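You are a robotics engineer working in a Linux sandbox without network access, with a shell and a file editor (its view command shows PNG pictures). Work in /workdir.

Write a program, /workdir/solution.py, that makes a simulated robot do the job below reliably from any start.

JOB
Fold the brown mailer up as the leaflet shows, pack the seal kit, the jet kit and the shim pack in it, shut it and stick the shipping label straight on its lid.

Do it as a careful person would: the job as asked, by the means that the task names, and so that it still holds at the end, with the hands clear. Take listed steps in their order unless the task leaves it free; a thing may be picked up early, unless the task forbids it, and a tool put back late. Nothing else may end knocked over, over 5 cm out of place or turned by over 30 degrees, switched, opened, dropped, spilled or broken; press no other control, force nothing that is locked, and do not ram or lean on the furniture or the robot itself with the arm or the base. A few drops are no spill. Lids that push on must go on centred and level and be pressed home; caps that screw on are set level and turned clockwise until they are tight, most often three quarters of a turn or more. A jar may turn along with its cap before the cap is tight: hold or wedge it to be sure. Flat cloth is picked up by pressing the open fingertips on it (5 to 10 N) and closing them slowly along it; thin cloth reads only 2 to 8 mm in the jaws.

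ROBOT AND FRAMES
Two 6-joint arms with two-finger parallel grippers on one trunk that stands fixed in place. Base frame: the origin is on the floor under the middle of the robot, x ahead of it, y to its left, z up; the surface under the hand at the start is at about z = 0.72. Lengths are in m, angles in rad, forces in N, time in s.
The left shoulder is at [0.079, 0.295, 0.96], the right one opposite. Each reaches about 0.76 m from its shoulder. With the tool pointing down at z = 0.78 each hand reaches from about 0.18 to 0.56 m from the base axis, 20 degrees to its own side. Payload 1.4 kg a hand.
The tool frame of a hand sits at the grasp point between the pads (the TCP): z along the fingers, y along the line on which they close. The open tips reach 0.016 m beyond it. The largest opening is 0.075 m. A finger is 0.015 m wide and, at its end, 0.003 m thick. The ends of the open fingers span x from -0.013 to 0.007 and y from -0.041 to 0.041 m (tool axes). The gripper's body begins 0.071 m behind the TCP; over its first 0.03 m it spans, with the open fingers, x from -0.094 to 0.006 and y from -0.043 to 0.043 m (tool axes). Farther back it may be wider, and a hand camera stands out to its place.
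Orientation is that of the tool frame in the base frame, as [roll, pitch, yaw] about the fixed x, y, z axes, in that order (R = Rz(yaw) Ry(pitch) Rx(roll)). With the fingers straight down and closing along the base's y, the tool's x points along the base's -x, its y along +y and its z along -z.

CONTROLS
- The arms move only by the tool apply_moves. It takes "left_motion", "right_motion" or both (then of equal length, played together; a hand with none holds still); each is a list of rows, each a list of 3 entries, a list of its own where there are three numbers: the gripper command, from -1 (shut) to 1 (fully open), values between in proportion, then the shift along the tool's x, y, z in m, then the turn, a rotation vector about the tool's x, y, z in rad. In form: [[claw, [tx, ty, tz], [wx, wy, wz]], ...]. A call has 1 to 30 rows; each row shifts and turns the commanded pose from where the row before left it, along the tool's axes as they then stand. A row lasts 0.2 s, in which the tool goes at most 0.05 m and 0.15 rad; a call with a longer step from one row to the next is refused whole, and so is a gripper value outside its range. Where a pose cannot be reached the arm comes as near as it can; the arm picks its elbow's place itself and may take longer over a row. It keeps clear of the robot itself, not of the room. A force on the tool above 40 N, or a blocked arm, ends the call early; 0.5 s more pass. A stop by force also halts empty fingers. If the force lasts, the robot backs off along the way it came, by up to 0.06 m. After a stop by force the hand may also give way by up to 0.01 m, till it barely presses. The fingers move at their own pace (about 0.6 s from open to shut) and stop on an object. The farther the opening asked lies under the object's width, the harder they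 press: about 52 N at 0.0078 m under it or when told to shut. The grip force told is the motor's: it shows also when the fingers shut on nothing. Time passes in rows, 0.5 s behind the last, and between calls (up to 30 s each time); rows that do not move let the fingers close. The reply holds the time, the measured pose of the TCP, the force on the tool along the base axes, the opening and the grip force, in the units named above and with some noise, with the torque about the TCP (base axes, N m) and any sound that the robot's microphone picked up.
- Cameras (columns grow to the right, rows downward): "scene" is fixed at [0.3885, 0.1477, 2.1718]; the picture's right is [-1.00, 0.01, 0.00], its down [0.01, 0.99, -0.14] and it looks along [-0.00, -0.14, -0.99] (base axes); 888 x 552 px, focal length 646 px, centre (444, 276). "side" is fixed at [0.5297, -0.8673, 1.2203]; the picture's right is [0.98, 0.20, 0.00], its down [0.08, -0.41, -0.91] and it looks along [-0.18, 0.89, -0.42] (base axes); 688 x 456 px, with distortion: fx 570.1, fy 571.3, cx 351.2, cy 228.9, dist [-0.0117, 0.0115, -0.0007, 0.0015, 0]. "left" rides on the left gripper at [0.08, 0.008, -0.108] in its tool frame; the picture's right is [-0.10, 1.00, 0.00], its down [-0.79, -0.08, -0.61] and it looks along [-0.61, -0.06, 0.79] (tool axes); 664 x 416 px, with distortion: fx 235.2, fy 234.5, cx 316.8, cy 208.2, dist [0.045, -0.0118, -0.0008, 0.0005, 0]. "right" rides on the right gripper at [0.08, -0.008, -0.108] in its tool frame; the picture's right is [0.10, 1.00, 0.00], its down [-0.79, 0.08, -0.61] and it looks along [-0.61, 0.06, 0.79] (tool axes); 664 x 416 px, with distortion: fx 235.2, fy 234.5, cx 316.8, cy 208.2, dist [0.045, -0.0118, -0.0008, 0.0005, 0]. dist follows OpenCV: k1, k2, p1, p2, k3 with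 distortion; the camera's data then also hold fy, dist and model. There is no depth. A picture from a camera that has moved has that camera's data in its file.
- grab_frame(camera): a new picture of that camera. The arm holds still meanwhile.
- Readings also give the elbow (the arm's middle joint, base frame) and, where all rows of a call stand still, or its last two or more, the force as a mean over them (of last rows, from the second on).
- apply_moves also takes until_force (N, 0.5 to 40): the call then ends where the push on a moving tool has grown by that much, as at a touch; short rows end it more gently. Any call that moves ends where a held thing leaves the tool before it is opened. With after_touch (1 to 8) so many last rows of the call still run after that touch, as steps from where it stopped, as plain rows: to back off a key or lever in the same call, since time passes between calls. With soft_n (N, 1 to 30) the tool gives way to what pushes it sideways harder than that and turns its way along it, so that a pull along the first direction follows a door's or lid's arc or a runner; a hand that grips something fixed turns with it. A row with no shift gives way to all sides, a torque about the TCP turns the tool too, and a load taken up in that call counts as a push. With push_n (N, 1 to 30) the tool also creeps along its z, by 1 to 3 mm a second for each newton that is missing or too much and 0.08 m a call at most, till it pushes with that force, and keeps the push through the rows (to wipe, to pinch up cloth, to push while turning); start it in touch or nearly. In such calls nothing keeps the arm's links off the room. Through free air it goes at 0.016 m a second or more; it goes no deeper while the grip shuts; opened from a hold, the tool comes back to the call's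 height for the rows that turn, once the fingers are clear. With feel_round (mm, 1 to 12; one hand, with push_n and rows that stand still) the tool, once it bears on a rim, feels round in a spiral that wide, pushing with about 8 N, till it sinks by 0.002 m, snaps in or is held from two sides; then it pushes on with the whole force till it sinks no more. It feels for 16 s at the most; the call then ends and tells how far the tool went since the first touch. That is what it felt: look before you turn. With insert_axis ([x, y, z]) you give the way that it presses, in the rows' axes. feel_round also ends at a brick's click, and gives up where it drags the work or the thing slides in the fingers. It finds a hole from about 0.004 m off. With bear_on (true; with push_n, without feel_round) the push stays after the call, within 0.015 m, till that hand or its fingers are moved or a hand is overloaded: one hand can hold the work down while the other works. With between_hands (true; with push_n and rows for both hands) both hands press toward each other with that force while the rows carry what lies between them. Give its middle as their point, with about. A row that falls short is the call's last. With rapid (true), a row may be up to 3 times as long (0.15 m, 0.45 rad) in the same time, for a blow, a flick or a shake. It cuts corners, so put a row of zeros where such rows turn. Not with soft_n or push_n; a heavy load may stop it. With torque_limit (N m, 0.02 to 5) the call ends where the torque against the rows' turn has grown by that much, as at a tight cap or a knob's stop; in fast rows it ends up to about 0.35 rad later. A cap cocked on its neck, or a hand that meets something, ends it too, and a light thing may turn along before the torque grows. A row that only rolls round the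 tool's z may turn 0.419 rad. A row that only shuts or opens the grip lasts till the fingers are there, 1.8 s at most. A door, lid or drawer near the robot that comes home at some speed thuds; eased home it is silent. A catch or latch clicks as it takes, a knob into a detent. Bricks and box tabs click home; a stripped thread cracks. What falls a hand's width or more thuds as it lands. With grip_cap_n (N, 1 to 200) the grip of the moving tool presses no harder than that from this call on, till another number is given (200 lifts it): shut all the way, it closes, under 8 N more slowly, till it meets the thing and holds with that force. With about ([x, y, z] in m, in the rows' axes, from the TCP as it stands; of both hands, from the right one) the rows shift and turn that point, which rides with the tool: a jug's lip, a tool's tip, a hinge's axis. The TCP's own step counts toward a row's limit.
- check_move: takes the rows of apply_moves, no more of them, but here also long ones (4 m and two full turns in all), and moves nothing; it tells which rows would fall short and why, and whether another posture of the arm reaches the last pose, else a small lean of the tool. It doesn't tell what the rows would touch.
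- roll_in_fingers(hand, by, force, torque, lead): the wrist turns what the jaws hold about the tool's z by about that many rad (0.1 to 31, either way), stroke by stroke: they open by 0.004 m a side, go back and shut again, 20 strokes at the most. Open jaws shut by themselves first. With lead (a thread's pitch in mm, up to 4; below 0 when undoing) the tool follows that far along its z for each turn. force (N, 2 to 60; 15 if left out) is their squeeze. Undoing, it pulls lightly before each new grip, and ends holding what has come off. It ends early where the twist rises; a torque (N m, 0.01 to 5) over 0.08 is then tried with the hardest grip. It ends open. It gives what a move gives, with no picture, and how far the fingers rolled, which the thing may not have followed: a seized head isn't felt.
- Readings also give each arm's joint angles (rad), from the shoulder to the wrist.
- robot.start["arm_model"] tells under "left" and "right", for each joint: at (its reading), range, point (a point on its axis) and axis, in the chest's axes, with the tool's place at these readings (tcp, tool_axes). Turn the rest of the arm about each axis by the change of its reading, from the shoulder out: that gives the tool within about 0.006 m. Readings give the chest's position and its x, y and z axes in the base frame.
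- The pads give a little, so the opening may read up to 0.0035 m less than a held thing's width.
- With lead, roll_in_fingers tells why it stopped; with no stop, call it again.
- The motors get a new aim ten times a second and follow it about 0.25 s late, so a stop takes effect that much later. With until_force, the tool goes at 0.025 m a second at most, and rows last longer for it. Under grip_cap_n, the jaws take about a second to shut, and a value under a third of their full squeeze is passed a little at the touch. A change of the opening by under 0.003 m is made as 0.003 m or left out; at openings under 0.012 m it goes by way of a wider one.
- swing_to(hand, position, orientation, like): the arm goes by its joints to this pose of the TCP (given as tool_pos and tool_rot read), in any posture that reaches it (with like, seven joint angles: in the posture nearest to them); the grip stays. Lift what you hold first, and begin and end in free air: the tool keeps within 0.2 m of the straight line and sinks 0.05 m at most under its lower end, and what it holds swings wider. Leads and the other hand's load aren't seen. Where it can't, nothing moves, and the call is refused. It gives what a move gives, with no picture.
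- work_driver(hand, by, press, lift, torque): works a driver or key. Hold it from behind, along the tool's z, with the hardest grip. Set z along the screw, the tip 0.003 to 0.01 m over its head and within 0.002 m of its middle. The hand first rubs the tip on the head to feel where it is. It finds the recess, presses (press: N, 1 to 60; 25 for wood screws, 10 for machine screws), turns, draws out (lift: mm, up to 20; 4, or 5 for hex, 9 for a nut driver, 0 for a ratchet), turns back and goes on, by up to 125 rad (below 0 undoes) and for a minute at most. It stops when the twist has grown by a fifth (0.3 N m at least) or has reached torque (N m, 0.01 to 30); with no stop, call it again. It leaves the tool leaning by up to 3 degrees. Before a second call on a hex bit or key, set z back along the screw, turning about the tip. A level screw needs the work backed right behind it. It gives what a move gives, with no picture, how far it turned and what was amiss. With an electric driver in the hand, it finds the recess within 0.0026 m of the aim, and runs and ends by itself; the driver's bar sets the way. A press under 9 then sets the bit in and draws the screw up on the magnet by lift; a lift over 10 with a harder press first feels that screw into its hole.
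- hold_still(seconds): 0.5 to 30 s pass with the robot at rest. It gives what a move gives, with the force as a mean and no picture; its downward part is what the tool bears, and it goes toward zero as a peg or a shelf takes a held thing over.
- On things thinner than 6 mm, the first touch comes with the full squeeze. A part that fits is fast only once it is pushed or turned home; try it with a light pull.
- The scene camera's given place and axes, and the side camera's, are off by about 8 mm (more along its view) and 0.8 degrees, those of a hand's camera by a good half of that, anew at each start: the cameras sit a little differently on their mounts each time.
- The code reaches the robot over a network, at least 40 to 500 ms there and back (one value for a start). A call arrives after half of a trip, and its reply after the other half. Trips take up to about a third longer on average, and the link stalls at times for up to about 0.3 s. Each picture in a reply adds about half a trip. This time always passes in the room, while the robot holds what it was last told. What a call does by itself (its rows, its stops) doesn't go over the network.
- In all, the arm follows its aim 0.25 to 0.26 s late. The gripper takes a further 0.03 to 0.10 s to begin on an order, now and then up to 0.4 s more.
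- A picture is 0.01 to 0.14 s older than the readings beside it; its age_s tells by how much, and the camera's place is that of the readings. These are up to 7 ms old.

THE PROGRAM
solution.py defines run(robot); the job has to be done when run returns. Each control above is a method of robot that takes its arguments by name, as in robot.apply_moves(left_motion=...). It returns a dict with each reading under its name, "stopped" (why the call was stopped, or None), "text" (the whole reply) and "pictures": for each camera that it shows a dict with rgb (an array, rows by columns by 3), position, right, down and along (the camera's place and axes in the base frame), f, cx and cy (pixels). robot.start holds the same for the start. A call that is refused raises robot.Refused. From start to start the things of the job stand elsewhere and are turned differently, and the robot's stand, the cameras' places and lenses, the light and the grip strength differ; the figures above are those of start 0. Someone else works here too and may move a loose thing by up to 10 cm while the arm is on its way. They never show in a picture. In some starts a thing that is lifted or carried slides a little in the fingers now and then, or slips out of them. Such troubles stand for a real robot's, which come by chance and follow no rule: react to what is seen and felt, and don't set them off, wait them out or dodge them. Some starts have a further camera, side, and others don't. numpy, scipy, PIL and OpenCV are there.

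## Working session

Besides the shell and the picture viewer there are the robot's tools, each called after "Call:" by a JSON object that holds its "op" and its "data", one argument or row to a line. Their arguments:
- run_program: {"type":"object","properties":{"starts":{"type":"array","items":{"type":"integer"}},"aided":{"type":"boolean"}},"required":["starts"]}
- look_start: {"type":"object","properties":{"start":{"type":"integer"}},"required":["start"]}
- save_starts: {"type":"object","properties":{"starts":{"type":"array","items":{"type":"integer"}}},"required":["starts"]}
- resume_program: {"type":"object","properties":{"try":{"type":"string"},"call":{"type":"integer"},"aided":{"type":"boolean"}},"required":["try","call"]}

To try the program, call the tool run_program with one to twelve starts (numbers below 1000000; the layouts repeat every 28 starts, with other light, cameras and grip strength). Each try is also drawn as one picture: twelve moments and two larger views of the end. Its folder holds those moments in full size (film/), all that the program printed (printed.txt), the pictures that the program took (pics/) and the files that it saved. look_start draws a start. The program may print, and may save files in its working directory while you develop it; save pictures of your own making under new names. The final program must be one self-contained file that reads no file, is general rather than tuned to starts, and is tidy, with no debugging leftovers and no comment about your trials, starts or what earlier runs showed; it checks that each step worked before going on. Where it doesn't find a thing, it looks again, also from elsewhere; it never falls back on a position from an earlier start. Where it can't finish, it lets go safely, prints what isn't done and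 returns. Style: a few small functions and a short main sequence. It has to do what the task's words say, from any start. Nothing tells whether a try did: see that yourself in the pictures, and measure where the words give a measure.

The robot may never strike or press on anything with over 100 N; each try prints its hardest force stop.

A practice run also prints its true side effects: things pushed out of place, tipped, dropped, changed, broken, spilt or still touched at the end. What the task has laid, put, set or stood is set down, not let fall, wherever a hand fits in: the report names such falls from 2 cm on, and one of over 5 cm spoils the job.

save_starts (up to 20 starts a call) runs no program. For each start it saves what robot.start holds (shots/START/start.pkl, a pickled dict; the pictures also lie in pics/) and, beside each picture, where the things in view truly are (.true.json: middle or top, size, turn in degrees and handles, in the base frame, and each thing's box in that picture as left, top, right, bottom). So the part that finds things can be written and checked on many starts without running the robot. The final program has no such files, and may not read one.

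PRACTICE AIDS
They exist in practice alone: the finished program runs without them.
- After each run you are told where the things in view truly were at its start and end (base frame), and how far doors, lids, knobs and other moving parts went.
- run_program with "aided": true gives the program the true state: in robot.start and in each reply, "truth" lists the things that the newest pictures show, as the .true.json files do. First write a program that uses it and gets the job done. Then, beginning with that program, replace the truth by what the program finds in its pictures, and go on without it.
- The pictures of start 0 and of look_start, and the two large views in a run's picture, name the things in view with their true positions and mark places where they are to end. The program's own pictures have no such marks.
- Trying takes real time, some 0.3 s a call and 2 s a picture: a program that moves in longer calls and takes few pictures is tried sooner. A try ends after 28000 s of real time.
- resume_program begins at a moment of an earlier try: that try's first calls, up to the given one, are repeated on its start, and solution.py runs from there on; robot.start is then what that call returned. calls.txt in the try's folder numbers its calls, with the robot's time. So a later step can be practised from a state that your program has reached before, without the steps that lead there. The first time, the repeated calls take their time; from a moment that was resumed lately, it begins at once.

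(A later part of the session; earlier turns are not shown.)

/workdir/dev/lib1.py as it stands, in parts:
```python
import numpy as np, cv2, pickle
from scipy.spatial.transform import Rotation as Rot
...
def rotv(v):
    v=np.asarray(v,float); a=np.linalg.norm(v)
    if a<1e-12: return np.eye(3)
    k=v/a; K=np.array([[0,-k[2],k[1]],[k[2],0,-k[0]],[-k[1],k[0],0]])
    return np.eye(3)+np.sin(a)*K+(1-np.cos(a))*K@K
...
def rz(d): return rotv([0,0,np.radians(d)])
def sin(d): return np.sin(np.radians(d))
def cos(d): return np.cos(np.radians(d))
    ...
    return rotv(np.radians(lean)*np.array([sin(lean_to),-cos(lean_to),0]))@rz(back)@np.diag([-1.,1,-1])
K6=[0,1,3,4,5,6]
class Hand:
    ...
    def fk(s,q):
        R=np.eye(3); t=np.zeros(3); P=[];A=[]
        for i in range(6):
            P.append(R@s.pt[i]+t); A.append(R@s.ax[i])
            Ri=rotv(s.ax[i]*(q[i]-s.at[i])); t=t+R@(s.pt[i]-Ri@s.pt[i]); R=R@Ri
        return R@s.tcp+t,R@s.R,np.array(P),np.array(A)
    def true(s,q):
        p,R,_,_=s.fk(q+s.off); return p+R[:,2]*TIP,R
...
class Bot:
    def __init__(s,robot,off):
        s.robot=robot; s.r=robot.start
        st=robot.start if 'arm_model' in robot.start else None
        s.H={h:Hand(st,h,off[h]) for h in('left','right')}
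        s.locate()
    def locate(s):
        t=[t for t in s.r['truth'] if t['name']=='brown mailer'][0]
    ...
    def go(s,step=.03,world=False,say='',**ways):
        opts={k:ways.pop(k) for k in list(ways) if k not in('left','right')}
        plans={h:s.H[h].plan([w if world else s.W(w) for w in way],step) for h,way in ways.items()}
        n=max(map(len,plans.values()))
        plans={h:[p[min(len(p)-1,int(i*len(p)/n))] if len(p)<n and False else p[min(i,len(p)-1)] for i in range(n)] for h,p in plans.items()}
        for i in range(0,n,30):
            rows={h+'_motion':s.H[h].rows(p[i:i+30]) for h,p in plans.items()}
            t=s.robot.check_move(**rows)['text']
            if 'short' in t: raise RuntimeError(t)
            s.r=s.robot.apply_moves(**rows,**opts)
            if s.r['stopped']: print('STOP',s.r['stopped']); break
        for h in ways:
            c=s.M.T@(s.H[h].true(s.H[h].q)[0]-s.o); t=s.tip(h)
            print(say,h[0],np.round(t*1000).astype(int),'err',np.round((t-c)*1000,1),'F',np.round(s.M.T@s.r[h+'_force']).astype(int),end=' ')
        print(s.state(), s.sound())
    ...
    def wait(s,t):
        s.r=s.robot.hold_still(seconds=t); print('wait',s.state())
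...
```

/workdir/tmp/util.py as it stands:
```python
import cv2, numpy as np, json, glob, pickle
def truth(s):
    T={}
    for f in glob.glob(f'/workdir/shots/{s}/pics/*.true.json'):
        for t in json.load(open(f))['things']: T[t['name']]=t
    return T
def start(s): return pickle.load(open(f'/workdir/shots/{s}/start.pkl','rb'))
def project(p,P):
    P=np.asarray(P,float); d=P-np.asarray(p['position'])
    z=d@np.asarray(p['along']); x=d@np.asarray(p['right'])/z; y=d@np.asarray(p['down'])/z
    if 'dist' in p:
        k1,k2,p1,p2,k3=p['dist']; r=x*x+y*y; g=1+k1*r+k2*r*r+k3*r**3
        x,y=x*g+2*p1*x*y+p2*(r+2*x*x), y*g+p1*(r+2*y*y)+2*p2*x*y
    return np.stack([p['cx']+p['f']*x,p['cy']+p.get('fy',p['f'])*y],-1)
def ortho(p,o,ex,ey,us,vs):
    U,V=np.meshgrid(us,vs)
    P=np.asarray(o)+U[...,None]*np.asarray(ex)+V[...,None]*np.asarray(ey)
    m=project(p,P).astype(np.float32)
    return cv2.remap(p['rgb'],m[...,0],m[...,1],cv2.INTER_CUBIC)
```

Call:
{"op": "run_program", "data": {
  "starts": [24],
  "aided": true
}}

```text
start 24: the program ran to its end; ended at 11 s after 15 calls; force stops 0; side effects: none; picture: runs/014_start24/film.png
truly, at the start (base frame, m): brown mailer middle [0.377, -0.019, 0.721], turned -99.0 degrees; seal kit middle [0.435, 0.419, 0.74], turned -98.0 degrees; brown mailer inside top [0.381, -0.02, 0.723], turned -99.0 degrees; jet kit middle [0.593, 0.397, 0.74], turned -98.0 degrees; shim pack middle [0.514, 0.408, 0.74], turned -98.0 degrees; shipping label middle [0.529, -0.328, 0.795], turned -68.0 degrees; label feeder middle [0.564, -0.314, 0.757], turned -68.0 degrees; brown mailer right inner wall middle [0.344, -0.233, 0.721], turned to 0.0 degrees (shut 90.0, open 0.0); brown mailer right wall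 top middle [0.35, -0.195, 0.721], turned to 0.0 degrees (shut 90.0, open 0.0); brown mailer right outer wall middle [0.356, -0.157, 0.721], turned to 0.0 degrees (shut 90.0, open 0.0); brown mailer right back ear middle [0.452, -0.16, 0.721], turned to 0.0 degrees (shut 90.0, open 0.0); brown mailer right lid wing middle [0.55, -0.166, 0.721], turned to 0.0 degrees (shut 90.0, open 0.0); brown mailer right front ear middle [0.263, -0.131, 0.721], turned to -0.0 degrees (shut 90.0, open 0.0); parts order board middle [0.512, 0.398, 0.734], turned 172.0 degrees; brown mailer left inner wall middle [0.41, 0.194, 0.721], turned to 0.0 degrees (shut 90.0, open 0.0)
truly, at the end (base frame, m): brown mailer middle [0.377, -0.019, 0.721], turned -99.0 degrees; seal kit middle [0.435, 0.419, 0.74], turned -98.0 degrees; brown mailer inside top [0.381, -0.02, 0.723], turned -99.0 degrees; jet kit middle [0.593, 0.397, 0.74], turned -98.0 degrees; shim pack middle [0.514, 0.408, 0.74], turned -98.0 degrees; shipping label middle [0.529, -0.328, 0.795], turned -68.0 degrees; brown mailer right inner wall middle [0.344, -0.233, 0.721], turned to 0.0 degrees (shut 90.0, open 0.0); brown mailer right wall top middle [0.35, -0.195, 0.721], turned to 0.0 degrees (shut 90.0, open 0.0); brown mailer right outer wall middle [0.356, -0.157, 0.721], turned to 0.0 degrees (shut 90.0, open 0.0); label feeder middle [0.564, -0.314, 0.757], turned -68.0 degrees; brown mailer right front ear middle [0.263, -0.131, 0.721], turned to -0.0 degrees (shut 90.0, open 0.0); brown mailer right back ear middle [0.452, -0.16, 0.721], turned to 0.0 degrees (shut 90.0, open 0.0); parts order board middle [0.512, 0.398, 0.734], turned 172.0 degrees; brown mailer right lid wing middle [0.55, -0.166, 0.721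], turned to 0.0 degrees (shut 90.0, open 0.0); brown mailer left inner wall middle [0.41, 0.194, 0.721], turned to 0.0 degrees (shut 90.0, open 0.0)
truly, parts that move: brown mailer right inner wall turns from 90 (shut) to 0 (open) degrees: 0 at the start, 0 to 0 on the way, 0 at the end; brown mailer right wall top turns from 90 (shut) to 0 (open) degrees: 0 at the start, 0 to 0 on the way, 0 at the end; brown mailer right outer wall turns from 90 (shut) to 0 (open) degrees: 0 at the start, 0 to 0 on the way, 0 at the end; brown mailer right back ear turns from 90 (shut) to 0 (open) degrees: 0 at the start, 0 to 0 on the way, 0 at the end; brown mailer right lid wing turns from 90 (shut) to 0 (open) degrees: 0 at the start, 0 to 0 on the way, 0 at the end; brown mailer right front ear turns from 90 (shut) to 0 (open) degrees: -0 at the start, -0 to -0 on the way, -0 at the end; brown mailer left inner wall turns from 90 (shut) to 0 (open) degrees: 0 at the start, 0 to 0 on the way, 0 at the end
[ 0.2665 -0.4415  0.9267] 49.028244189478066
 r [434 -43 207] err [-0.5 -0.   0.4] F [1 3 0] M[0 0 1],-99,0 
 r [434 -44 207] err [-0.8 -0.7  0.7] F [ 0  2 -1] M[0 0 1],-99,0 
 r [435 -44 206] err [ 0.  -0.8 -0.5] F [1 2 0] M[0 0 1],-99,0 
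 r [435 -43 207] err [ 0.3 -0.2 -0. ] F [0 2 1] M[0 0 1],-99,0 
 r [435 -43 206] err [-0.1 -0.4 -0.5] F [ 0 -1 -1] M[0 0 1],-99,0 
 r [435 -43 206] err [-0.1 -0.4 -0.5] F [ 0 -1 -1] M[0 0 1],-99,0
```

```bash
cd /workdir; cat > tmp/a.py <<'E'
import sys; sys.path.insert(0,'tmp')
from util import *
D=pickle.load(open('runs/014_start24/grip.pkl','rb'))
ims=[]
for (pic,(p,R)),ax in zip(D,(0,1,1)):
    us=np.arange(-.13,.13,.0005) if ax==0 else np.arange(-.09,.09,.0005); vs=np.arange(-.25,.02,.0005)
    im=ortho(pic,p,R[:,ax],R[:,2],us,vs); im=(255*(im/255.)**.55).astype(np.uint8)
    for u in np.arange(-.12,.121,.02):
        x=int((u-us[0])/.0005); cv2.line(im,(x,0),(x,999),(255,0,0) if abs(u)<1e-6 else (90,90,255),1)
    for v in np.arange(-.24,.001,.02):
        y=int((v-vs[0])/.0005); cv2.line(im,(0,y),(999,y),(255,0,0) if abs(v)<1e-6 else (90,90,255),1)
    ims.append(im)
cv2.imwrite('tmp/a.png',np.hstack(ims)[...,::-1])
E
python3 tmp/a.py
```

```text
(no output)
```

View /workdir/tmp/a.png

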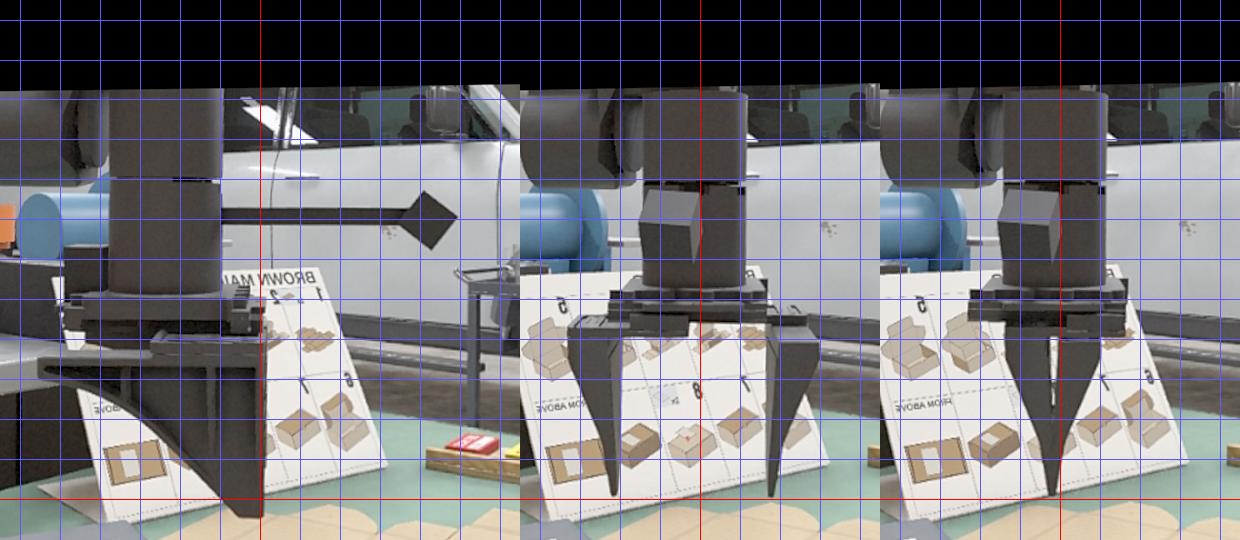

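```bash
cd /workdir
python3 - <<'E'
s=open('dev/lib1.py').read()
s=s.replace("K6=[0,1,3,4,5,6]","""def rx(d): return rotv([np.radians(d),0,0])
def ry(d): return rotv([0,np.radians(d),0])
DOWN=np.diag([-1.,1,-1])
def grip(w): return w/.0375-1
def at(p,R,w=.075,side=None):
    \"\"\"waypoint with the tip of the finger that lies toward `side` (None: the middle) at p\"\"\"
    p=np.array(p,float)
    if side is not None: p=p-R[:,1]*np.sign(R[:,1]@side)*w/2
    return p,R,grip(w)
HAND={1:'right',-1:'left'}
K6=[0,1,3,4,5,6]""")
s=s.replace("OFF24=","""    def ang(s,n): return [t['now'] for t in s.r['truth'] if t['name']=='brown mailer '+n][0]
    def mv(s,side,way,**k): s.go(**{HAND[side]:way},**k)
    def ck(s,name):
        pickle.dump(({h:(H.q,H.grip) for h,H in s.H.items()},s.o,s.M),open(f'ck_{name}.pkl','wb')); print('CK',name,s.robot.n)
class Count:
    def __init__(s,robot,n=0): s.r=robot; s.n=n; s.start=robot.start
    def __getattr__(s,k):
        def f(**a): s.n+=1; return getattr(s.r,k)(**a)
        return f
def begin(robot,ck=None,n=0):
    b=Bot(Count(robot,n),OFF24)
    if ck:
        Q,b.o,b.M=pickle.load(open('/workdir/runs/'+ck,'rb'))
        for h,(q,g) in Q.items(): b.H[h].q,b.H[h].grip=q,g
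    return b
OFF24=""")
s=s.replace("st=robot.start if 'arm_model' in robot.start else None","st=pickle.load(open('/workdir/shots/24/start.pkl','rb'))")
s=s.replace("""        s.locate()
    def locate""","""        if any(t['name']=='brown mailer' for t in s.r.get('truth',[])): s.locate()
    def locate""")
open('dev/lib1.py','w').write(s)
E
cat > dev/steps.py <<'E'
def hold(b,s,u=.085,v=0,w=.075,press=.022):
    R=ry(s*30)@rz(90+s*90-s*10)@DOWN
    b.mv(s,[at((s*u,v,.15),R,w),at((s*u,v,.02),R,w)]); b.mv(s,[at((s*u,v,-press),R,w)],step=.01,say='hold')
def drag(b,s,hinge,out,r,Rf,amax=45,push=.024,w=.075,say='drag',step=.006):
    """hinge: point on the hinge; out: unit vector from hinge to edge; Rf(lean)"""
    hinge=np.array(hinge,float); out=np.array(out,float); Z=np.array([0,0,1.])
    P=lambda d,z,l:at(hinge+out*d+Z*z,Rf(l),w,out)
    A=lambda a,r,l:P(r*cos(a),r*sin(a),l)
    b.mv(s,[P(r+.012,.06,15),P(r+.012,.012,15)])
    b.mv(s,[P(r+.012,-.006,15),P(r-push,-.006,15),P(r-push,-.003,15)],step=.006,say='push')
    b.mv(s,[A(a,r-push+a*.0001,15-a/3) for a in np.linspace(0,amax,6)[1:]],step=step,say=say)
    b.mv(s,[A(amax-8,r+.015,5),P(r+.015,.02,20),P(r+.012,.002,25)],step=.02,say='off')
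    return P,A
def prelift(b,s):
    P,A=drag(b,s,(s*.178,0,0),(s,0,0),.0725,lambda l:ry(s*l)@rz(90)@DOWN)
    b.mv(s,[P(.06,.002,25),P(.052,.012,25),P(.035,.02,25),P(.008,.025,15)],step=.008,say='wedge')
    b.mv(s,[P(.05,.025,25),P(.07,.06,25),P(.07,.12,15)],step=.03,say='left')
def front(b,s):
    P,A=drag(b,s,(s*.06,-.0615,0),(0,-1,0),.071,lambda l:rx(l)@ry(s*10)@rz(90+s*90)@DOWN)
    b.mv(s,[P(.06,.002,25),P(.052,.012,25),P(.035,.02,25),P(.008,.035,15)],step=.008,say='wedge')
    b.mv(s,[P(-.0175,.05,10)],step=.008,say='over')
    b.mv(s,[P(.03,.05,15),P(.03,.12,15)],step=.03,say='left')
E
cat dev/lib1.py dev/steps.py > solution.py; cat >> solution.py <<'E'
def run(robot):
    b=begin(robot)
    hold(b,1)
    b.mv(-1,[at((-.22,0,.14),ry(-15)@rz(90)@DOWN)])
    prelift(b,-1); b.ck('a')
    b.mv(-1,[at((-.1,-.1,.14),rx(15)@ry(-10)@DOWN)])
    front(b,-1); b.pic('scene'); b.ck('b')
E
python3 dev/mock.py 24; rm -f ck_*
```

```text
mock time 45 calls 17
```

Call:
{"op": "run_program", "data": {
  "starts": [24],
  "aided": true
}}

```text
start 24: the program crashed; ended at 35 s after 27 calls; force stops 0; side effects: post box is still touched; picture: runs/015_start24/film.png
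truly, at the start (base frame, m): brown mailer middle [0.377, -0.019, 0.721], turned -99.0 degrees; seal kit middle [0.435, 0.419, 0.74], turned -98.0 degrees; brown mailer inside top [0.381, -0.02, 0.723], turned -99.0 degrees; jet kit middle [0.593, 0.397, 0.74], turned -98.0 degrees; shim pack middle [0.514, 0.408, 0.74], turned -98.0 degrees; shipping label middle [0.529, -0.328, 0.795], turned -68.0 degrees; label feeder middle [0.564, -0.314, 0.757], turned -68.0 degrees; brown mailer right inner wall middle [0.344, -0.233, 0.721], turned to 0.0 degrees (shut 90.0, open 0.0); brown mailer right wall top middle [0.35, -0.195, 0.721], turned to 0.0 degrees (shut 90.0, open 0.0); brown mailer right outer wall middle [0.356, -0.157, 0.721], turned to 0.0 degrees (shut 90.0, open 0.0); brown mailer right back ear middle [0.452, -0.16, 0.721], turned to 0.0 degrees (shut 90.0, open 0.0); brown mailer right lid wing middle [0.55, -0.166, 0.721], turned to 0.0 degrees (shut 90.0, open 0.0); brown mailer right front ear middle [0.263, -0.131, 0.721], turned to -0.0 degrees (shut 90.0, open 0.0); parts order board middle [0.512, 0.398, 0.734], turned 172.0 degrees; brown mailer left inner wall middle [0.41, 0.194, 0.721], turned to 0.0 degrees (shut 90.0, open 0.0)
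truly, at the end (base frame, m): brown mailer middle [0.384, -0.016, 0.722], turned -99.0 degrees; seal kit middle [0.435, 0.419, 0.74], turned -98.0 degrees; brown mailer inside top [0.388, -0.016, 0.723], turned -99.0 degrees; jet kit middle [0.593, 0.397, 0.74], turned -98.0 degrees; shim pack middle [0.514, 0.408, 0.74], turned -98.0 degrees; shipping label middle [0.529, -0.328, 0.795], turned -68.0 degrees; brown mailer right outer wall middle [0.362, -0.153, 0.722], turned to 0.0 degrees (shut 90.0, open 0.0); brown mailer front wall middle [0.288, -0.001, 0.722], turned to -0.0 degrees (shut 90.0, open 0.0); brown mailer left front ear middle [0.309, 0.125, 0.722], turned to 0.0 degrees (shut 90.0, open 0.0); brown mailer right wall top middle [0.356, -0.191, 0.722], turned to -0.0 degrees (shut 90.0, open 0.0); brown mailer right back ear middle [0.458, -0.157, 0.722], turned to 0.0 degrees (shut 90.0, open 0.0); brown mailer right front ear middle [0.269, -0.127, 0.722], turned to 0.0 degrees (shut 90.0, open 0.0); brown mailer left outer wall middle [0.406, 0.122, 0.722], turned to 0.3 degrees (shut 90.0, open 0.0); brown mailer back wall middle [0.48, -0.031, 0.722], turned to 0.0 degrees (shut 90.0, open 0.0); brown mailer right inner wall middle [0.35, -0.229, 0.722], turned to -0.0 degrees (shut 90.0, open 0.0); brown mailer left wall top middle [0.412, 0.16, 0.722], turned to -0.3 degrees (shut 90.0, open 0.0)
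truly, parts that move: brown mailer right inner wall turns from 90 (shut) to 0 (open) degrees: 0 at the start, 0 to 0 on the way, -0 at the end; brown mailer right wall top turns from 90 (shut) to 0 (open) degrees: 0 at the start, 0 to 0 on the way, -0 at the end; brown mailer right outer wall turns from 90 (shut) to 0 (open) degrees: 0 at the start, 0 to 0.1 on the way, 0 at the end; brown mailer right back ear turns from 90 (shut) to 0 (open) degrees: 0 at the start, 0 to 0 on the way, 0 at the end; brown mailer right lid wing turns from 90 (shut) to 0 (open) degrees: 0 at the start, 0 to 0 on the way, 0 at the end; brown mailer right front ear turns from 90 (shut) to 0 (open) degrees: -0 at the start, -0 to -0 on the way, 0 at the end; brown mailer left inner wall turns from 90 (shut) to 0 (open) degrees: 0 at the start, -0.2 to 11.1 on the way, -0.2 at the end; brown mailer back wall turns from 90 (shut) to 0 (open) degrees: -0 at the start, -0 to -0 on the way, 0 at the end
 r [84  1 23] err [-0.9  1.5  2.9] F [ 2 -2  2] M[0 0 1],-99,0 
hold r [82  4  4] err [-3.1  4.  26.4] F [  7 -10  20] M[-2  3  1],-99,0 
 l [-221   -2  140] err [-1.2 -2.4  0.1] F [ 0 -6 -1] M[-2  3  2],-99,0 
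 l [-226    0   24] err [ 0.7 -0.2  1.9] F [1 0 0] M[-3  4  2],-99,0 
push l [-213    2    5] err [-22.9   1.8  -2.2] F [-4 -4  2] M[-3  4  2],-99,0 
drag l [-203   -1   37] err [-25.4  -0.7  -0.1] F [-5  1  0] M[-2  3  1],-98,0 liw=11 lwt=12 low=6 
off l [-228   -3   19] err [ 1.  -2.7  1.1] F [ 1 -1  0] M[-2  3  2],-98,0 
wedge l [-150   -3   32] err [-0.1 -3.1 -3. ] F [-1 -2 -1] M[-2  3  2],-98,0 
left l [-213   -2  126] err [-1.3 -2.1 -3.4] F [ 0 -3 -1] M[-2  3  2],-98,0 
CK a 18
 l [-101 -100  140] err [-0.9 -0.5 -0.3] F [2 3 1] M[-2  3  2],-98,0 
 l [ -59 -108   25] err [0.5 0.5 2.9] F [0 0 1] M[-2  3  2],-98,0 
push l [ -62 -105    6] err [ -1.9 -32.8  -0.9] F [ 0 -7  9] M[-2  3  2],-98,0 
drag l [-60 -61  38] err [-0.1 -0.8  1.3] F [-1 -2  1] M[-4  6  2],-99,0 
Traceback (most recent call last):
  File "solution.py", line 160, in run
    front(b,-1); b.pic('scene'); b.ck('b')
    ~~~~~^^^^^^
  File "solution.py", line 150, in front
    P,A=drag(b,s,(s*.06,-.0615,0),(0,-1,0),.071,lambda l:rx(l)@ry(s*10)@rz(90+s*90)@DOWN)
        ~~~~^^^^^^^^^^^^^^^^^^^^^^^^^^^^^^^^^^^^^^^^^^^^^^^^^^^^^^^^^^^^^^^^^^^^^^^^^^^^^
  File "solution.py", line 143, in drag
    b.mv(s,[A(amax-8,r+.015,5),P(r+.015,.02,20),P(r+.012,.002,25)],step=.02,say='off')
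    ~~~~^^^^^^^^^^^^^^^^^^^^^^^^^^^^^^^^^^^^^^^^^^^^^^^^^^^^^^^^^^^^^^^^^^^^^^^^^^^^^^
  File "solution.py", line 117, in mv
    def mv(s,side,way,**k): s.go(**{HAND[side]:way},**k)
                            ~~~~^^^^^^^^^^^^^^^^^^^^^^^^
  File "solution.py", line 91, in go
    if 'short' in t: raise RuntimeError(t)
                     ^^^^^^^^^^^^^^^^^^^^^
RuntimeError: left hand would fall short: row 6 (row 6: the arm would meet the robot's body; short by 0.003 m and 0.017 rad; another posture of the arm reaches the last pose)
```

```bash
cd /workdir; python3 - <<'E'
s=open('dev/lib1.py').read()
s=s.replace("import numpy as np, cv2, pickle","import numpy as np, cv2, pickle, time\nT0=time.time()")
s=s.replace("print('CK',name,s.robot.n)","print('CK',name,s.robot.n,'sim',s.r['time_s'],'real',round(time.time()-T0))")
open('dev/lib1.py','w').write(s)
s=open('dev/steps.py').read()
a=s.index("def drag"); b=s.index("def prelift")
s=s[:a]+'''def drag(b,s,hinge,out,r,Rf,amax=45,push=.024,w=.075,say='drag',step=.008,lean=(10,-5),z0=-.004):
    """hinge: point on the hinge; out: unit vector from hinge to edge; Rf(lean)"""
    hinge=np.array(hinge,float); out=np.array(out,float); Z=np.array([0,0,1.])
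    P=lambda d,z,l:at(hinge+out*d+Z*z,Rf(l),w,out)
    A=lambda a,r,l:P(r*cos(a),r*sin(a),l)
    l0,l1=lean
    b.mv(s,[P(r+.008,.03,l0),P(r+.008,.01,l0)],say='pre')
    b.mv(s,[P(r+.008,z0,l0),P(r-push-.01,z0,l0)],step=.006,say='push')
    way=[P(r-push-.005,.002,l0)]
    for a in np.linspace(0,amax,8)[1:]:
        k=a/amax; way.append(P(r*cos(a)-push*cos(a/2),r*sin(a)-.008*sin(a)**2,l0+(l1-l0)*k))
    b.mv(s,way,step=step,say=say)
    b.mv(s,[A(amax-12,r+.015,l1),P(r+.015,.03,10)],step=.02,say='off')
    return P,A
'''+s[b:]
open('dev/steps.py','w').write(s)
E
cat dev/lib1.py dev/steps.py > solution.py; cat >> solution.py <<'E'
def run(robot):
    b=begin(robot)
    hold(b,1)
    s=-1
    b.mv(-1,[at((-.22,0,.14),ry(-15)@rz(90)@DOWN)]); b.ck('h')
    drag(b,s,(s*.178,0,0),(s,0,0),.0725,lambda l:ry(s*l)@rz(90)@DOWN,amax=75); b.ck('a')
    b.mv(-1,[at((-.22,0,.12),ry(-15)@rz(90)@DOWN),at((-.07,-.1,.12),rx(10)@DOWN)])
    drag(b,s,(s*.06,-.0615,0),(0,-1,0),.069,lambda l:rx(l)@DOWN,amax=75,lean=(5,-5)); b.ck('b')
E
python3 dev/mock.py 24; rm -f ck_*
```

```text
mock time 35 calls 12
```

Call:
{"op": "run_program", "data": {
  "starts": [24],
  "aided": true
}}

```text
start 24: the program ran to its end; ended at 35 s after 24 calls; force stops 0; side effects: post box is still touched; picture: runs/016_start24/film.png
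truly, at the start (base frame, m): brown mailer middle [0.377, -0.019, 0.721], turned -99.0 degrees; seal kit middle [0.435, 0.419, 0.74], turned -98.0 degrees; brown mailer inside top [0.381, -0.02, 0.723], turned -99.0 degrees; jet kit middle [0.593, 0.397, 0.74], turned -98.0 degrees; shim pack middle [0.514, 0.408, 0.74], turned -98.0 degrees; shipping label middle [0.529, -0.328, 0.795], turned -68.0 degrees; label feeder middle [0.564, -0.314, 0.757], turned -68.0 degrees; brown mailer right inner wall middle [0.344, -0.233, 0.721], turned to 0.0 degrees (shut 90.0, open 0.0); brown mailer right wall top middle [0.35, -0.195, 0.721], turned to 0.0 degrees (shut 90.0, open 0.0); brown mailer right outer wall middle [0.356, -0.157, 0.721], turned to 0.0 degrees (shut 90.0, open 0.0); brown mailer right back ear middle [0.452, -0.16, 0.721], turned to 0.0 degrees (shut 90.0, open 0.0); brown mailer right lid wing middle [0.55, -0.166, 0.721], turned to 0.0 degrees (shut 90.0, open 0.0); brown mailer right front ear middle [0.263, -0.131, 0.721], turned to -0.0 degrees (shut 90.0, open 0.0); parts order board middle [0.512, 0.398, 0.734], turned 172.0 degrees; brown mailer left inner wall middle [0.41, 0.194, 0.721], turned to 0.0 degrees (shut 90.0, open 0.0)
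truly, at the end (base frame, m): brown mailer middle [0.394, -0.012, 0.722], turned -100.0 degrees; seal kit middle [0.435, 0.419, 0.74], turned -98.0 degrees; brown mailer inside top [0.398, -0.013, 0.723], turned -100.0 degrees; jet kit middle [0.593, 0.397, 0.74], turned -98.0 degrees; shim pack middle [0.514, 0.408, 0.74], turned -98.0 degrees; shipping label middle [0.529, -0.328, 0.795], turned -68.0 degrees; brown mailer right outer wall middle [0.37, -0.149, 0.722], turned to 0.0 degrees (shut 90.0, open 0.0); brown mailer front wall middle [0.299, 0.004, 0.722], turned to 0.2 degrees (shut 90.0, open 0.0); brown mailer right wall top middle [0.363, -0.188, 0.722], turned to -0.0 degrees (shut 90.0, open 0.0); brown mailer left front ear middle [0.322, 0.13, 0.722], turned to 0.0 degrees (shut 90.0, open 0.0); brown mailer right back ear middle [0.466, -0.155, 0.722], turned to 0.0 degrees (shut 90.0, open 0.0); brown mailer right front ear middle [0.278, -0.121, 0.722], turned to 0.0 degrees (shut 90.0, open 0.0); brown mailer right inner wall middle [0.356, -0.225, 0.722], turned to -0.0 degrees (shut 90.0, open 0.0); brown mailer back wall middle [0.49, -0.03, 0.722], turned to 0.0 degrees (shut 90.0, open 0.0); brown mailer left outer wall middle [0.418, 0.124, 0.722], turned to -0.0 degrees (shut 90.0, open 0.0); brown mailer left wall top middle [0.425, 0.163, 0.722], turned to 2.2 degrees (shut 90.0, open 0.0)
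truly, parts that move: brown mailer right inner wall turns from 90 (shut) to 0 (open) degrees: 0 at the start, 0 to 0 on the way, -0 at the end; brown mailer right wall top turns from 90 (shut) to 0 (open) degrees: 0 at the start, 0 to 0 on the way, -0 at the end; brown mailer right outer wall turns from 90 (shut) to 0 (open) degrees: 0 at the start, 0 to 0 on the way, 0 at the end; brown mailer right back ear turns from 90 (shut) to 0 (open) degrees: 0 at the start, 0 to 0 on the way, 0 at the end; brown mailer right lid wing turns from 90 (shut) to 0 (open) degrees: 0 at the start, 0 to 0 on the way, 0 at the end; brown mailer right front ear turns from 90 (shut) to 0 (open) degrees: -0 at the start, -0 to -0 on the way, 0 at the end; brown mailer left inner wall turns from 90 (shut) to 0 (open) degrees: 0 at the start, -1.1 to 0 on the way, -1.1 at the end; brown mailer back wall turns from 90 (shut) to 0 (open) degrees: -0 at the start, -0 to -0 on the way, 0 at the end
 r [84  1 23] err [-0.9  1.5  2.9] F [ 2 -2  2] M[0 0 1],-99,0 
hold r [82  4  4] err [-3.1  4.  26.4] F [  7 -10  20] M[-2  3  1],-99,0 
 l [-221   -2  140] err [-1.2 -2.4  0.1] F [ 0 -6 -1] M[-2  3  2],-99,0 
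CK h 6 sim 9.4 real 22
pre l [-222    1   19] err [-0.   1.   2.2] F [ 0 -1  0] M[-3  4  2],-99,0 
push l [-212    1    1] err [-32.    0.5  -1.7] F [-7 -1  1] M[-2  3  2],-98,0 
drag l [-141    1   61] err [-0.7  0.6  1.7] F [-2 -4  0] M[-2  3  2],-98,0 lwt=2 liw=-1 
off l [-228    1   38] err [0.5 1.2 1.3] F [ 1 -1  0] M[-2  3  2],-98,0 liw=-1 lwt=2 
CK a 14 sim 20.1 real 60
 l [ -70 -101  118] err [ 0.3 -0.7 -1.6] F [2 3 0] M[-2  3  2],-98,0 
pre l [ -60 -101   15] err [0.3 0.5 1.8] F [3 0 1] M[-2  3  2],-98,0 lwt=2 
push l [-67 -80   1] err [ -6.9 -20.9   2.1] F [-2 -4  2] M[-7 15  1],-100,0 lwt=2 
drag l [-60 -23  58] err [ 0.3 -0.3  1.7] F [-3 -4  0] M[-9 16  2],-100,0 lwt=2 
off l [ -61 -110   34] err [-0.7 -1.3 -3. ] F [ 3  2 -1] M[-10  16   2],-100,0 lwt=2 
CK b 24 sim 34.6 real 113
```

```bash
cd /workdir; python3 - <<'E'
s=open('dev/lib1.py').read()
s=s.replace("            if s.r['stopped']: print","            LOG.append(({h:H.q for h,H in s.H.items()},{k:v for k,v in s.r.items() if k not in('pictures','truth')})); pickle.dump(LOG,open('log.pkl','wb'))\n            if s.r['stopped']: print")
s=s.replace("T0=time.time()","T0=time.time(); LOG=[]")
open('dev/lib1.py','w').write(s)
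E
cat dev/lib1.py dev/steps.py > solution.py; cat >> solution.py <<'E'
def run(robot):
    b=begin(robot)
    s=-1
    R=ry(30)@rz(170)@DOWN
    b.go(right=[at((.085,0,.15),R),at((.085,0,.02),R)],left=[at((-.22,0,.14),ry(-15)@rz(90)@DOWN),at((-.222,0,.03),ry(-15)@rz(90)@DOWN)])
    b.go(right=[at((.085,0,-.002),R),at((.085,-.025,-.028),R)],step=.01)
    P=lambda d,z,l:at((-.178-d,0,z),ry(-l)@rz(90)@DOWN,.075,np.array([-1,0,0]))
    r=.0725
    b.mv(s,[P(r+.008,.01,15),P(r+.008,-.004,15),P(r-.045,-.004,20)],step=.008,say='push')
    for a in range(10,81,10):
        b.mv(s,[P(r*cos(a)-.045*cos(a/2),r*sin(a)-.01*sin(a)**2,20-a/6)],step=.008,say=a)
        print('   lean',np.round(b.M.T@b.H['left'].true(np.array(b.r['left_joint angles'])[K6])[1][:,2],2))
    b.mv(s,[P(r+.02,.05,10)],step=.02,say='off'); b.ck('a')
E
python3 dev/mock.py 24; rm -f ck_* log.pkl
```

```text
mock time 21 calls 12
```

Call:
{"op": "run_program", "data": {
  "starts": [24],
  "aided": true
}}

```text
start 24: the program ran to its end; ended at 21 s after 24 calls; force stops 0; side effects: post box is still touched; picture: runs/017_start24/film.png
truly, at the start (base frame, m): brown mailer middle [0.377, -0.019, 0.721], turned -99.0 degrees; seal kit middle [0.435, 0.419, 0.74], turned -98.0 degrees; brown mailer inside top [0.381, -0.02, 0.723], turned -99.0 degrees; jet kit middle [0.593, 0.397, 0.74], turned -98.0 degrees; shim pack middle [0.514, 0.408, 0.74], turned -98.0 degrees; shipping label middle [0.529, -0.328, 0.795], turned -68.0 degrees; label feeder middle [0.564, -0.314, 0.757], turned -68.0 degrees; brown mailer right inner wall middle [0.344, -0.233, 0.721], turned to 0.0 degrees (shut 90.0, open 0.0); brown mailer right wall top middle [0.35, -0.195, 0.721], turned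 to 0.0 degrees (shut 90.0, open 0.0); brown mailer right outer wall middle [0.356, -0.157, 0.721], turned to 0.0 degrees (shut 90.0, open 0.0); brown mailer right back ear middle [0.452, -0.16, 0.721], turned to 0.0 degrees (shut 90.0, open 0.0); brown mailer right lid wing middle [0.55, -0.166, 0.721], turned to 0.0 degrees (shut 90.0, open 0.0); brown mailer right front ear middle [0.263, -0.131, 0.721], turned to -0.0 degrees (shut 90.0, open 0.0); parts order board middle [0.512, 0.398, 0.734], turned 172.0 degrees; brown mailer left inner wall middle [0.41, 0.194, 0.721], turned to 0.0 degrees (shut 90.0, open 0.0)
truly, at the end (base frame, m): brown mailer middle [0.378, -0.019, 0.721], turned -99.0 degrees; seal kit middle [0.435, 0.419, 0.74], turned -98.0 degrees; brown mailer inside top [0.382, -0.019, 0.723], turned -99.0 degrees; jet kit middle [0.593, 0.397, 0.74], turned -98.0 degrees; shim pack middle [0.514, 0.408, 0.74], turned -98.0 degrees; shipping label middle [0.529, -0.328, 0.795], turned -68.0 degrees; brown mailer right outer wall middle [0.357, -0.156, 0.722], turned to 0.0 degrees (shut 90.0, open 0.0); brown mailer left inner wall middle [0.408, 0.184, 0.748], turned to 46.8 degrees (shut 90.0, open 0.0); brown mailer right wall top middle [0.352, -0.195, 0.722], turned to -0.0 degrees (shut 90.0, open 0.0); brown mailer left wall top middle [0.404, 0.157, 0.722], turned to 1.2 degrees (shut 90.0, open 0.0); brown mailer right back ear middle [0.454, -0.159, 0.722], turned to 0.0 degrees (shut 90.0, open 0.0); brown mailer right front ear middle [0.265, -0.131, 0.722], turned to 0.0 degrees (shut 90.0, open 0.0); brown mailer left outer wall middle [0.399, 0.119, 0.722], turned to -0.0 degrees (shut 90.0, open 0.0); brown mailer back wall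 middle [0.474, -0.033, 0.721], turned to 0.0 degrees (shut 90.0, open 0.0); brown mailer right inner wall middle [0.346, -0.232, 0.722], turned to -0.0 degrees (shut 90.0, open 0.0); brown mailer front wall middle [0.282, -0.004, 0.722], turned to 0.0 degrees (shut 90.0, open 0.0)
truly, parts that move: brown mailer right inner wall turns from 90 (shut) to 0 (open) degrees: 0 at the start, 0 to 0 on the way, -0 at the end; brown mailer right wall top turns from 90 (shut) to 0 (open) degrees: 0 at the start, 0 to 0 on the way, -0 at the end; brown mailer right outer wall turns from 90 (shut) to 0 (open) degrees: 0 at the start, 0 to 0 on the way, 0 at the end; brown mailer right back ear turns from 90 (shut) to 0 (open) degrees: 0 at the start, 0 to 0 on the way, 0 at the end; brown mailer right lid wing turns from 90 (shut) to 0 (open) degrees: 0 at the start, 0 to 0 on the way, 0 at the end; brown mailer right front ear turns from 90 (shut) to 0 (open) degrees: -0 at the start, -0 to -0 on the way, 0 at the end; brown mailer left inner wall turns from 90 (shut) to 0 (open) degrees: 0 at the start, 0 to 94.8 on the way, 46.8 at the end; brown mailer left wall top turns from 90 (shut) to 0 (open) degrees: 0 at the start, 0 to 15 on the way, 1.2 at the end
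 r [85  0 22] err [-0.4  0.4  1.6] F [ 2 -3  3]  l [-221    0   32] err [0.5 0.3 2.1] F [ 1 -4  1] M[0 0 1],-99,0 
 r [81  1  2] err [-4.  25.5 30. ] F [ 9 -5 25] M[0 1 1],-99,0 
push l [-210    1    6] err [-39.7   0.5  -2.8] F [-9 -2  3] M[0 1 2],-99,0 
10 l [-210    0   13] err [-40.6  -0.2 -11.3] F [-7  0  0] M[0 1 2],-99,0 liw=1 lwt=1 low=2 
   lean [ 0.18  0.   -0.98]
20 l [-206    0   26] err [-40.5   0.1  -8.9] F [-8  0  0] M[0 1 1],-99,0 liw=9 lwt=9 
   lean [ 0.15  0.   -0.99]
30 l [-201    1   37] err [-40.3   0.7  -6.3] F [-8  2  0] M[0 1 1],-99,0 liw=14 lwt=14 
   lean [ 0.13  0.   -0.99]
40 l [-193    0   49] err [-38.    0.4  -2.2] F [-7  2  3] M[0 1 1],-99,0 liw=26 lwt=15 
   lean [ 0.1   0.   -0.99]
50 l [-181    1   58] err [-34.2   0.9   1.2] F [-7  0  4] M[0 1 1],-99,0 liw=41 lwt=13 
   lean [ 0.08  0.01 -1.  ]
60 l [-162    1   68] err [-24.    0.5   6.2] F [-3 -2  5] M[0 1 1],-99,0 liw=62 lwt=11 
   lean [ 0.08  0.01 -1.  ]
70 l [-144    1   72] err [-14.9   1.1   7.1] F [-2 -1  6] M[0 1 1],-99,0 liw=81 lwt=8 
   lean [ 0.09  0.01 -1.  ]
80 l [-127    1   71] err [-7.7  0.9  4.6] F [-1  2  1] M[0 1 1],-99,0 liw=95 lwt=9 
   lean [ 0.09  0.01 -1.  ]
off l [-234    0   58] err [-0.   0.5  1.4] F [0 0 0] M[0 1 1],-99,0 liw=47 lwt=1 
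CK a 24 sim 20.9 real 69
```

```bash
cd /workdir; cat > tmp/stiff.py <<'E'
import sys,runpy,pickle,numpy as np
g=runpy.run_path('/workdir/dev/lib1.py'); K6=g['K6']
st=pickle.load(open('/workdir/shots/24/start.pkl','rb'))
L=pickle.load(open(sys.argv[1],'rb'))
for h in('left','right'):
    H=g['Hand'](st,h,[0]*6); T=[];D=[]
    for Q,r in L:
        q=np.array(r[h+'_joint angles'])[K6]; p,R,P,A=H.fk(q)
        J=np.vstack([np.cross(A,p-P).T,A.T]); T.append(J.T@np.r_[r[h+'_force'],r[h+'_moment']]); D.append(q-Q[h])
    T=np.array(T);D=np.array(D)
    print(h,'K',np.round((T*D).sum(0)/(D*D).sum(0),1))
    if h=='left' or len(sys.argv)>2:
        for t,d in zip(T,D): print(np.round(t,2),np.round(np.degrees(d),1))
    else: print(np.round(T[-1],2),np.round(np.degrees(D[-1]),1))
E
python3 tmp/stiff.py runs/017_start24/log.pkl
```

```text
left K [72.4 57.6  6.3 12.1 10.7  9.3]
[ 0.51  0.37  1.41  1.06 -0.16  0.06] [ 0.2 -0.5  0.3 -0.1  0.2  0.2]
[-0.15 -0.17  0.03  0.12  0.01  0.04] [ 0.  -0.6  0.3 -0.   0.2  0.2]
[-3.29 -0.64  0.41  0.69  1.56 -0.43] [-2.8 -0.4 -0.1  1.6  6.6 -2.3]
[-2.55  0.19  0.19  0.01  1.25 -0.34] [-2.2  0.6  0.2  0.3  7.9 -2.4]
[-2.98 -0.12  0.06  0.09  1.5  -0.39] [-2.2  0.3  0.4  0.4  7.9 -2.4]
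[-3.13 -0.17 -0.4  -0.3   1.6  -0.43] [-2.3  0.1  0.1  1.   7.6 -2.3]
[-2.59 -1.26 -1.01 -0.25  1.34 -0.34] [-2.  -0.3  0.1  1.6  7.3 -2.1]
[-2.44 -1.41 -0.39  0.45  1.34 -0.29] [-1.7 -0.7  0.   1.8  6.7 -2. ]
[-0.98 -1.37 -0.05  0.8   0.74 -0.17] [-0.9 -1.1 -0.4  2.4  5.2 -1.5]
[-0.47 -1.79 -0.63  0.53  0.47 -0.14] [-0.5 -1.3  0.1  1.4  3.4 -0.7]
[-0.58 -0.46 -0.55 -0.21  0.32 -0.13] [-0.3 -1.   0.3  0.5  1.6 -0.5]
[-0.14 -0.09 -0.09 -0.02  0.08  0.04] [ 0.2 -0.3  0.1 -0.1  0.5  0.4]
right K [77.6 78.9 76.5 -0.5 10.4 24.8]
[-1.43 -7.1  -1.45  0.    0.32  0.07] [-1.  -5.2 -1.1  2.2  1.8  0.1]
```

```bash
cd /workdir
cat dev/lib1.py dev/steps.py > solution.py; cat >> solution.py <<'E'
def run(robot):
    b=begin(robot,'017_start24/ck_a.pkl',24)
    s=-1
    b.wait(5)
    R=ry(-25)@rz(90)@DOWN
    P=lambda a,r:at((-.181-r*cos(a),0,r*sin(a)),R,0)
    b.mv(s,[at((-.234,0,.11),R),at((-.26,0,.1),R,0),at((-.26,0,.02),R,0)])
    for a,t in((85,0),(85,15),(110,0),(135,0),(135,10)):
        b.mv(s,[P(30,.06)]+[P(x,.05) for x in np.linspace(60,a,4)],step=.015,say=a)
        if t: b.wait(t)
        b.mv(s,[P(x,.055) for x in np.linspace(a,60,3)]+[P(25,.08)],step=.03,say='off')
    b.wait(15); b.ck('b')
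E
rm -f ck_* log.pkl
```

```text
(no output)
```

Call:
{"op": "resume_program", "data": {
  "try": "017_start24",
  "call": 24,
  "aided": true
}}

```text
start 24: the program ran to its end; ended at 94 s after 26 calls; force stops 0; side effects: post box is still touched; picture: runs/018_start24/film.png
truly, at the start (base frame, m): brown mailer middle [0.377, -0.019, 0.721], turned -99.0 degrees; seal kit middle [0.435, 0.419, 0.74], turned -98.0 degrees; brown mailer inside top [0.381, -0.02, 0.723], turned -99.0 degrees; jet kit middle [0.593, 0.397, 0.74], turned -98.0 degrees; shim pack middle [0.514, 0.408, 0.74], turned -98.0 degrees; shipping label middle [0.529, -0.328, 0.795], turned -68.0 degrees; label feeder middle [0.564, -0.314, 0.757], turned -68.0 degrees; brown mailer right inner wall middle [0.344, -0.233, 0.721], turned to 0.0 degrees (shut 90.0, open 0.0); brown mailer right wall top middle [0.35, -0.195, 0.721], turned to 0.0 degrees (shut 90.0, open 0.0); brown mailer right outer wall middle [0.356, -0.157, 0.721], turned to 0.0 degrees (shut 90.0, open 0.0); brown mailer right back ear middle [0.452, -0.16, 0.721], turned to 0.0 degrees (shut 90.0, open 0.0); brown mailer right lid wing middle [0.55, -0.166, 0.721], turned to 0.0 degrees (shut 90.0, open 0.0); brown mailer right front ear middle [0.263, -0.131, 0.721], turned to -0.0 degrees (shut 90.0, open 0.0); parts order board middle [0.512, 0.398, 0.734], turned 172.0 degrees; brown mailer left inner wall middle [0.41, 0.194, 0.721], turned to 0.0 degrees (shut 90.0, open 0.0)
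truly, at the end (base frame, m): brown mailer middle [0.379, -0.017, 0.721], turned -98.0 degrees; seal kit middle [0.435, 0.419, 0.74], turned -98.0 degrees; brown mailer inside top [0.383, -0.017, 0.723], turned -98.0 degrees; jet kit middle [0.593, 0.397, 0.74], turned -98.0 degrees; shim pack middle [0.514, 0.408, 0.74], turned -98.0 degrees; shipping label middle [0.529, -0.328, 0.795], turned -68.0 degrees; brown mailer right outer wall middle [0.359, -0.154, 0.722], turned to 0.0 degrees (shut 90.0, open 0.0); brown mailer left inner wall middle [0.407, 0.172, 0.756], turned to 71.7 degrees (shut 90.0, open 0.0); brown mailer right wall top middle [0.353, -0.193, 0.722], turned to -0.0 degrees (shut 90.0, open 0.0); brown mailer left wall top middle [0.405, 0.159, 0.723], turned to 1.4 degrees (shut 90.0, open 0.0); brown mailer right back ear middle [0.455, -0.157, 0.722], turned to 0.0 degrees (shut 90.0, open 0.0); brown mailer right front ear middle [0.266, -0.129, 0.722], turned to 0.0 degrees (shut 90.0, open 0.0); brown mailer back wall middle [0.475, -0.031, 0.721], turned to 0.0 degrees (shut 90.0, open 0.0); brown mailer left outer wall middle [0.4, 0.121, 0.722], turned to 0.7 degrees (shut 90.0, open 0.0); brown mailer right inner wall middle [0.348, -0.231, 0.722], turned to -0.0 degrees (shut 90.0, open 0.0); brown mailer front wall middle [0.284, -0.003, 0.722], turned to -0.0 degrees (shut 90.0, open 0.0)
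truly, parts that move: brown mailer right inner wall turns from 90 (shut) to 0 (open) degrees: 0 at the start, 0 to 0 on the way, -0 at the end; brown mailer right wall top turns from 90 (shut) to 0 (open) degrees: 0 at the start, 0 to 0 on the way, -0 at the end; brown mailer right outer wall turns from 90 (shut) to 0 (open) degrees: 0 at the start, 0 to 0 on the way, 0 at the end; brown mailer right back ear turns from 90 (shut) to 0 (open) degrees: 0 at the start, 0 to 0 on the way, 0 at the end; brown mailer right lid wing turns from 90 (shut) to 0 (open) degrees: 0 at the start, 0 to 0 on the way, 0 at the end; brown mailer right front ear turns from 90 (shut) to 0 (open) degrees: -0 at the start, -0 to -0 on the way, 0 at the end; brown mailer left inner wall turns from 90 (shut) to 0 (open) degrees: 0 at the start, 0 to 121.7 on the way, 71.7 at the end; brown mailer left wall top turns from 90 (shut) to 0 (open) degrees: 0 at the start, 0 to 15 on the way, 1.4 at the end
wait M[-1  1  1],-99,0 liw=47 lwt=1
 l [-259    2   22] err [1.2 1.9 1.8] F [-1  0  2] M[-1  1  1],-99,0 liw=47 lwt=1 
85 l [-190    2   47] err [-4.2  1.5 -2.3] F [-1  3  0] M[-1  1  1],-99,0 liw=75 lwt=6 low=3 
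off l [-254    1   34] err [-0.2  1.2  0.5] F [ 0 -3  2] M[-1  1  1],-98,0 liw=47 lwt=1 
85 l [-190    0   47] err [-4.3  0.3 -2.6] F [-1  2  0] M[-1  1  1],-98,0 liw=75 lwt=6 low=3 
wait M[-1  2  1],-98,0 liw=75 lwt=6 low=3
off l [-255    0   34] err [-1.3  0.4  0. ] F [ 1 -5  1] M[-1  2  1],-98,0 liw=47 lwt=1 
110 l [-170    1   46] err [-6.2  1.2 -1.4] F [-3  1  1] M[-1  2  1],-98,0 liw=96 lwt=9 low=3 
off l [-255    0   35] err [-1.6 -0.1  0.7] F [ 2 -3  1] M[-1  2  1],-98,0 liw=49 lwt=1 
135 l [-153    2   38] err [-7.2  2.1  2.6] F [-3  0  2] M[-1  2  1],-98,0 liw=120 lwt=10 low=4 
off l [-256    0   34] err [-2.7  0.5  0.6] F [ 1 -5  1] M[-1  2  1],-98,0 liw=61 lwt=1 
135 l [-152    1   38] err [-6.5  0.8  3.1] F [-1  0  1] M[-2  2  1],-98,0 liw=121 lwt=9 low=4 
wait M[-2  2  1],-98,0 liw=122 lwt=9 low=4
off l [-256    1   34] err [-2.1  0.9  0.5] F [ 1 -3  0] M[-2  2  1],-98,0 liw=72 lwt=1 
wait M[-2  2  1],-98,0 liw=72 lwt=1
CK b 50 sim 93.8 real 293
```

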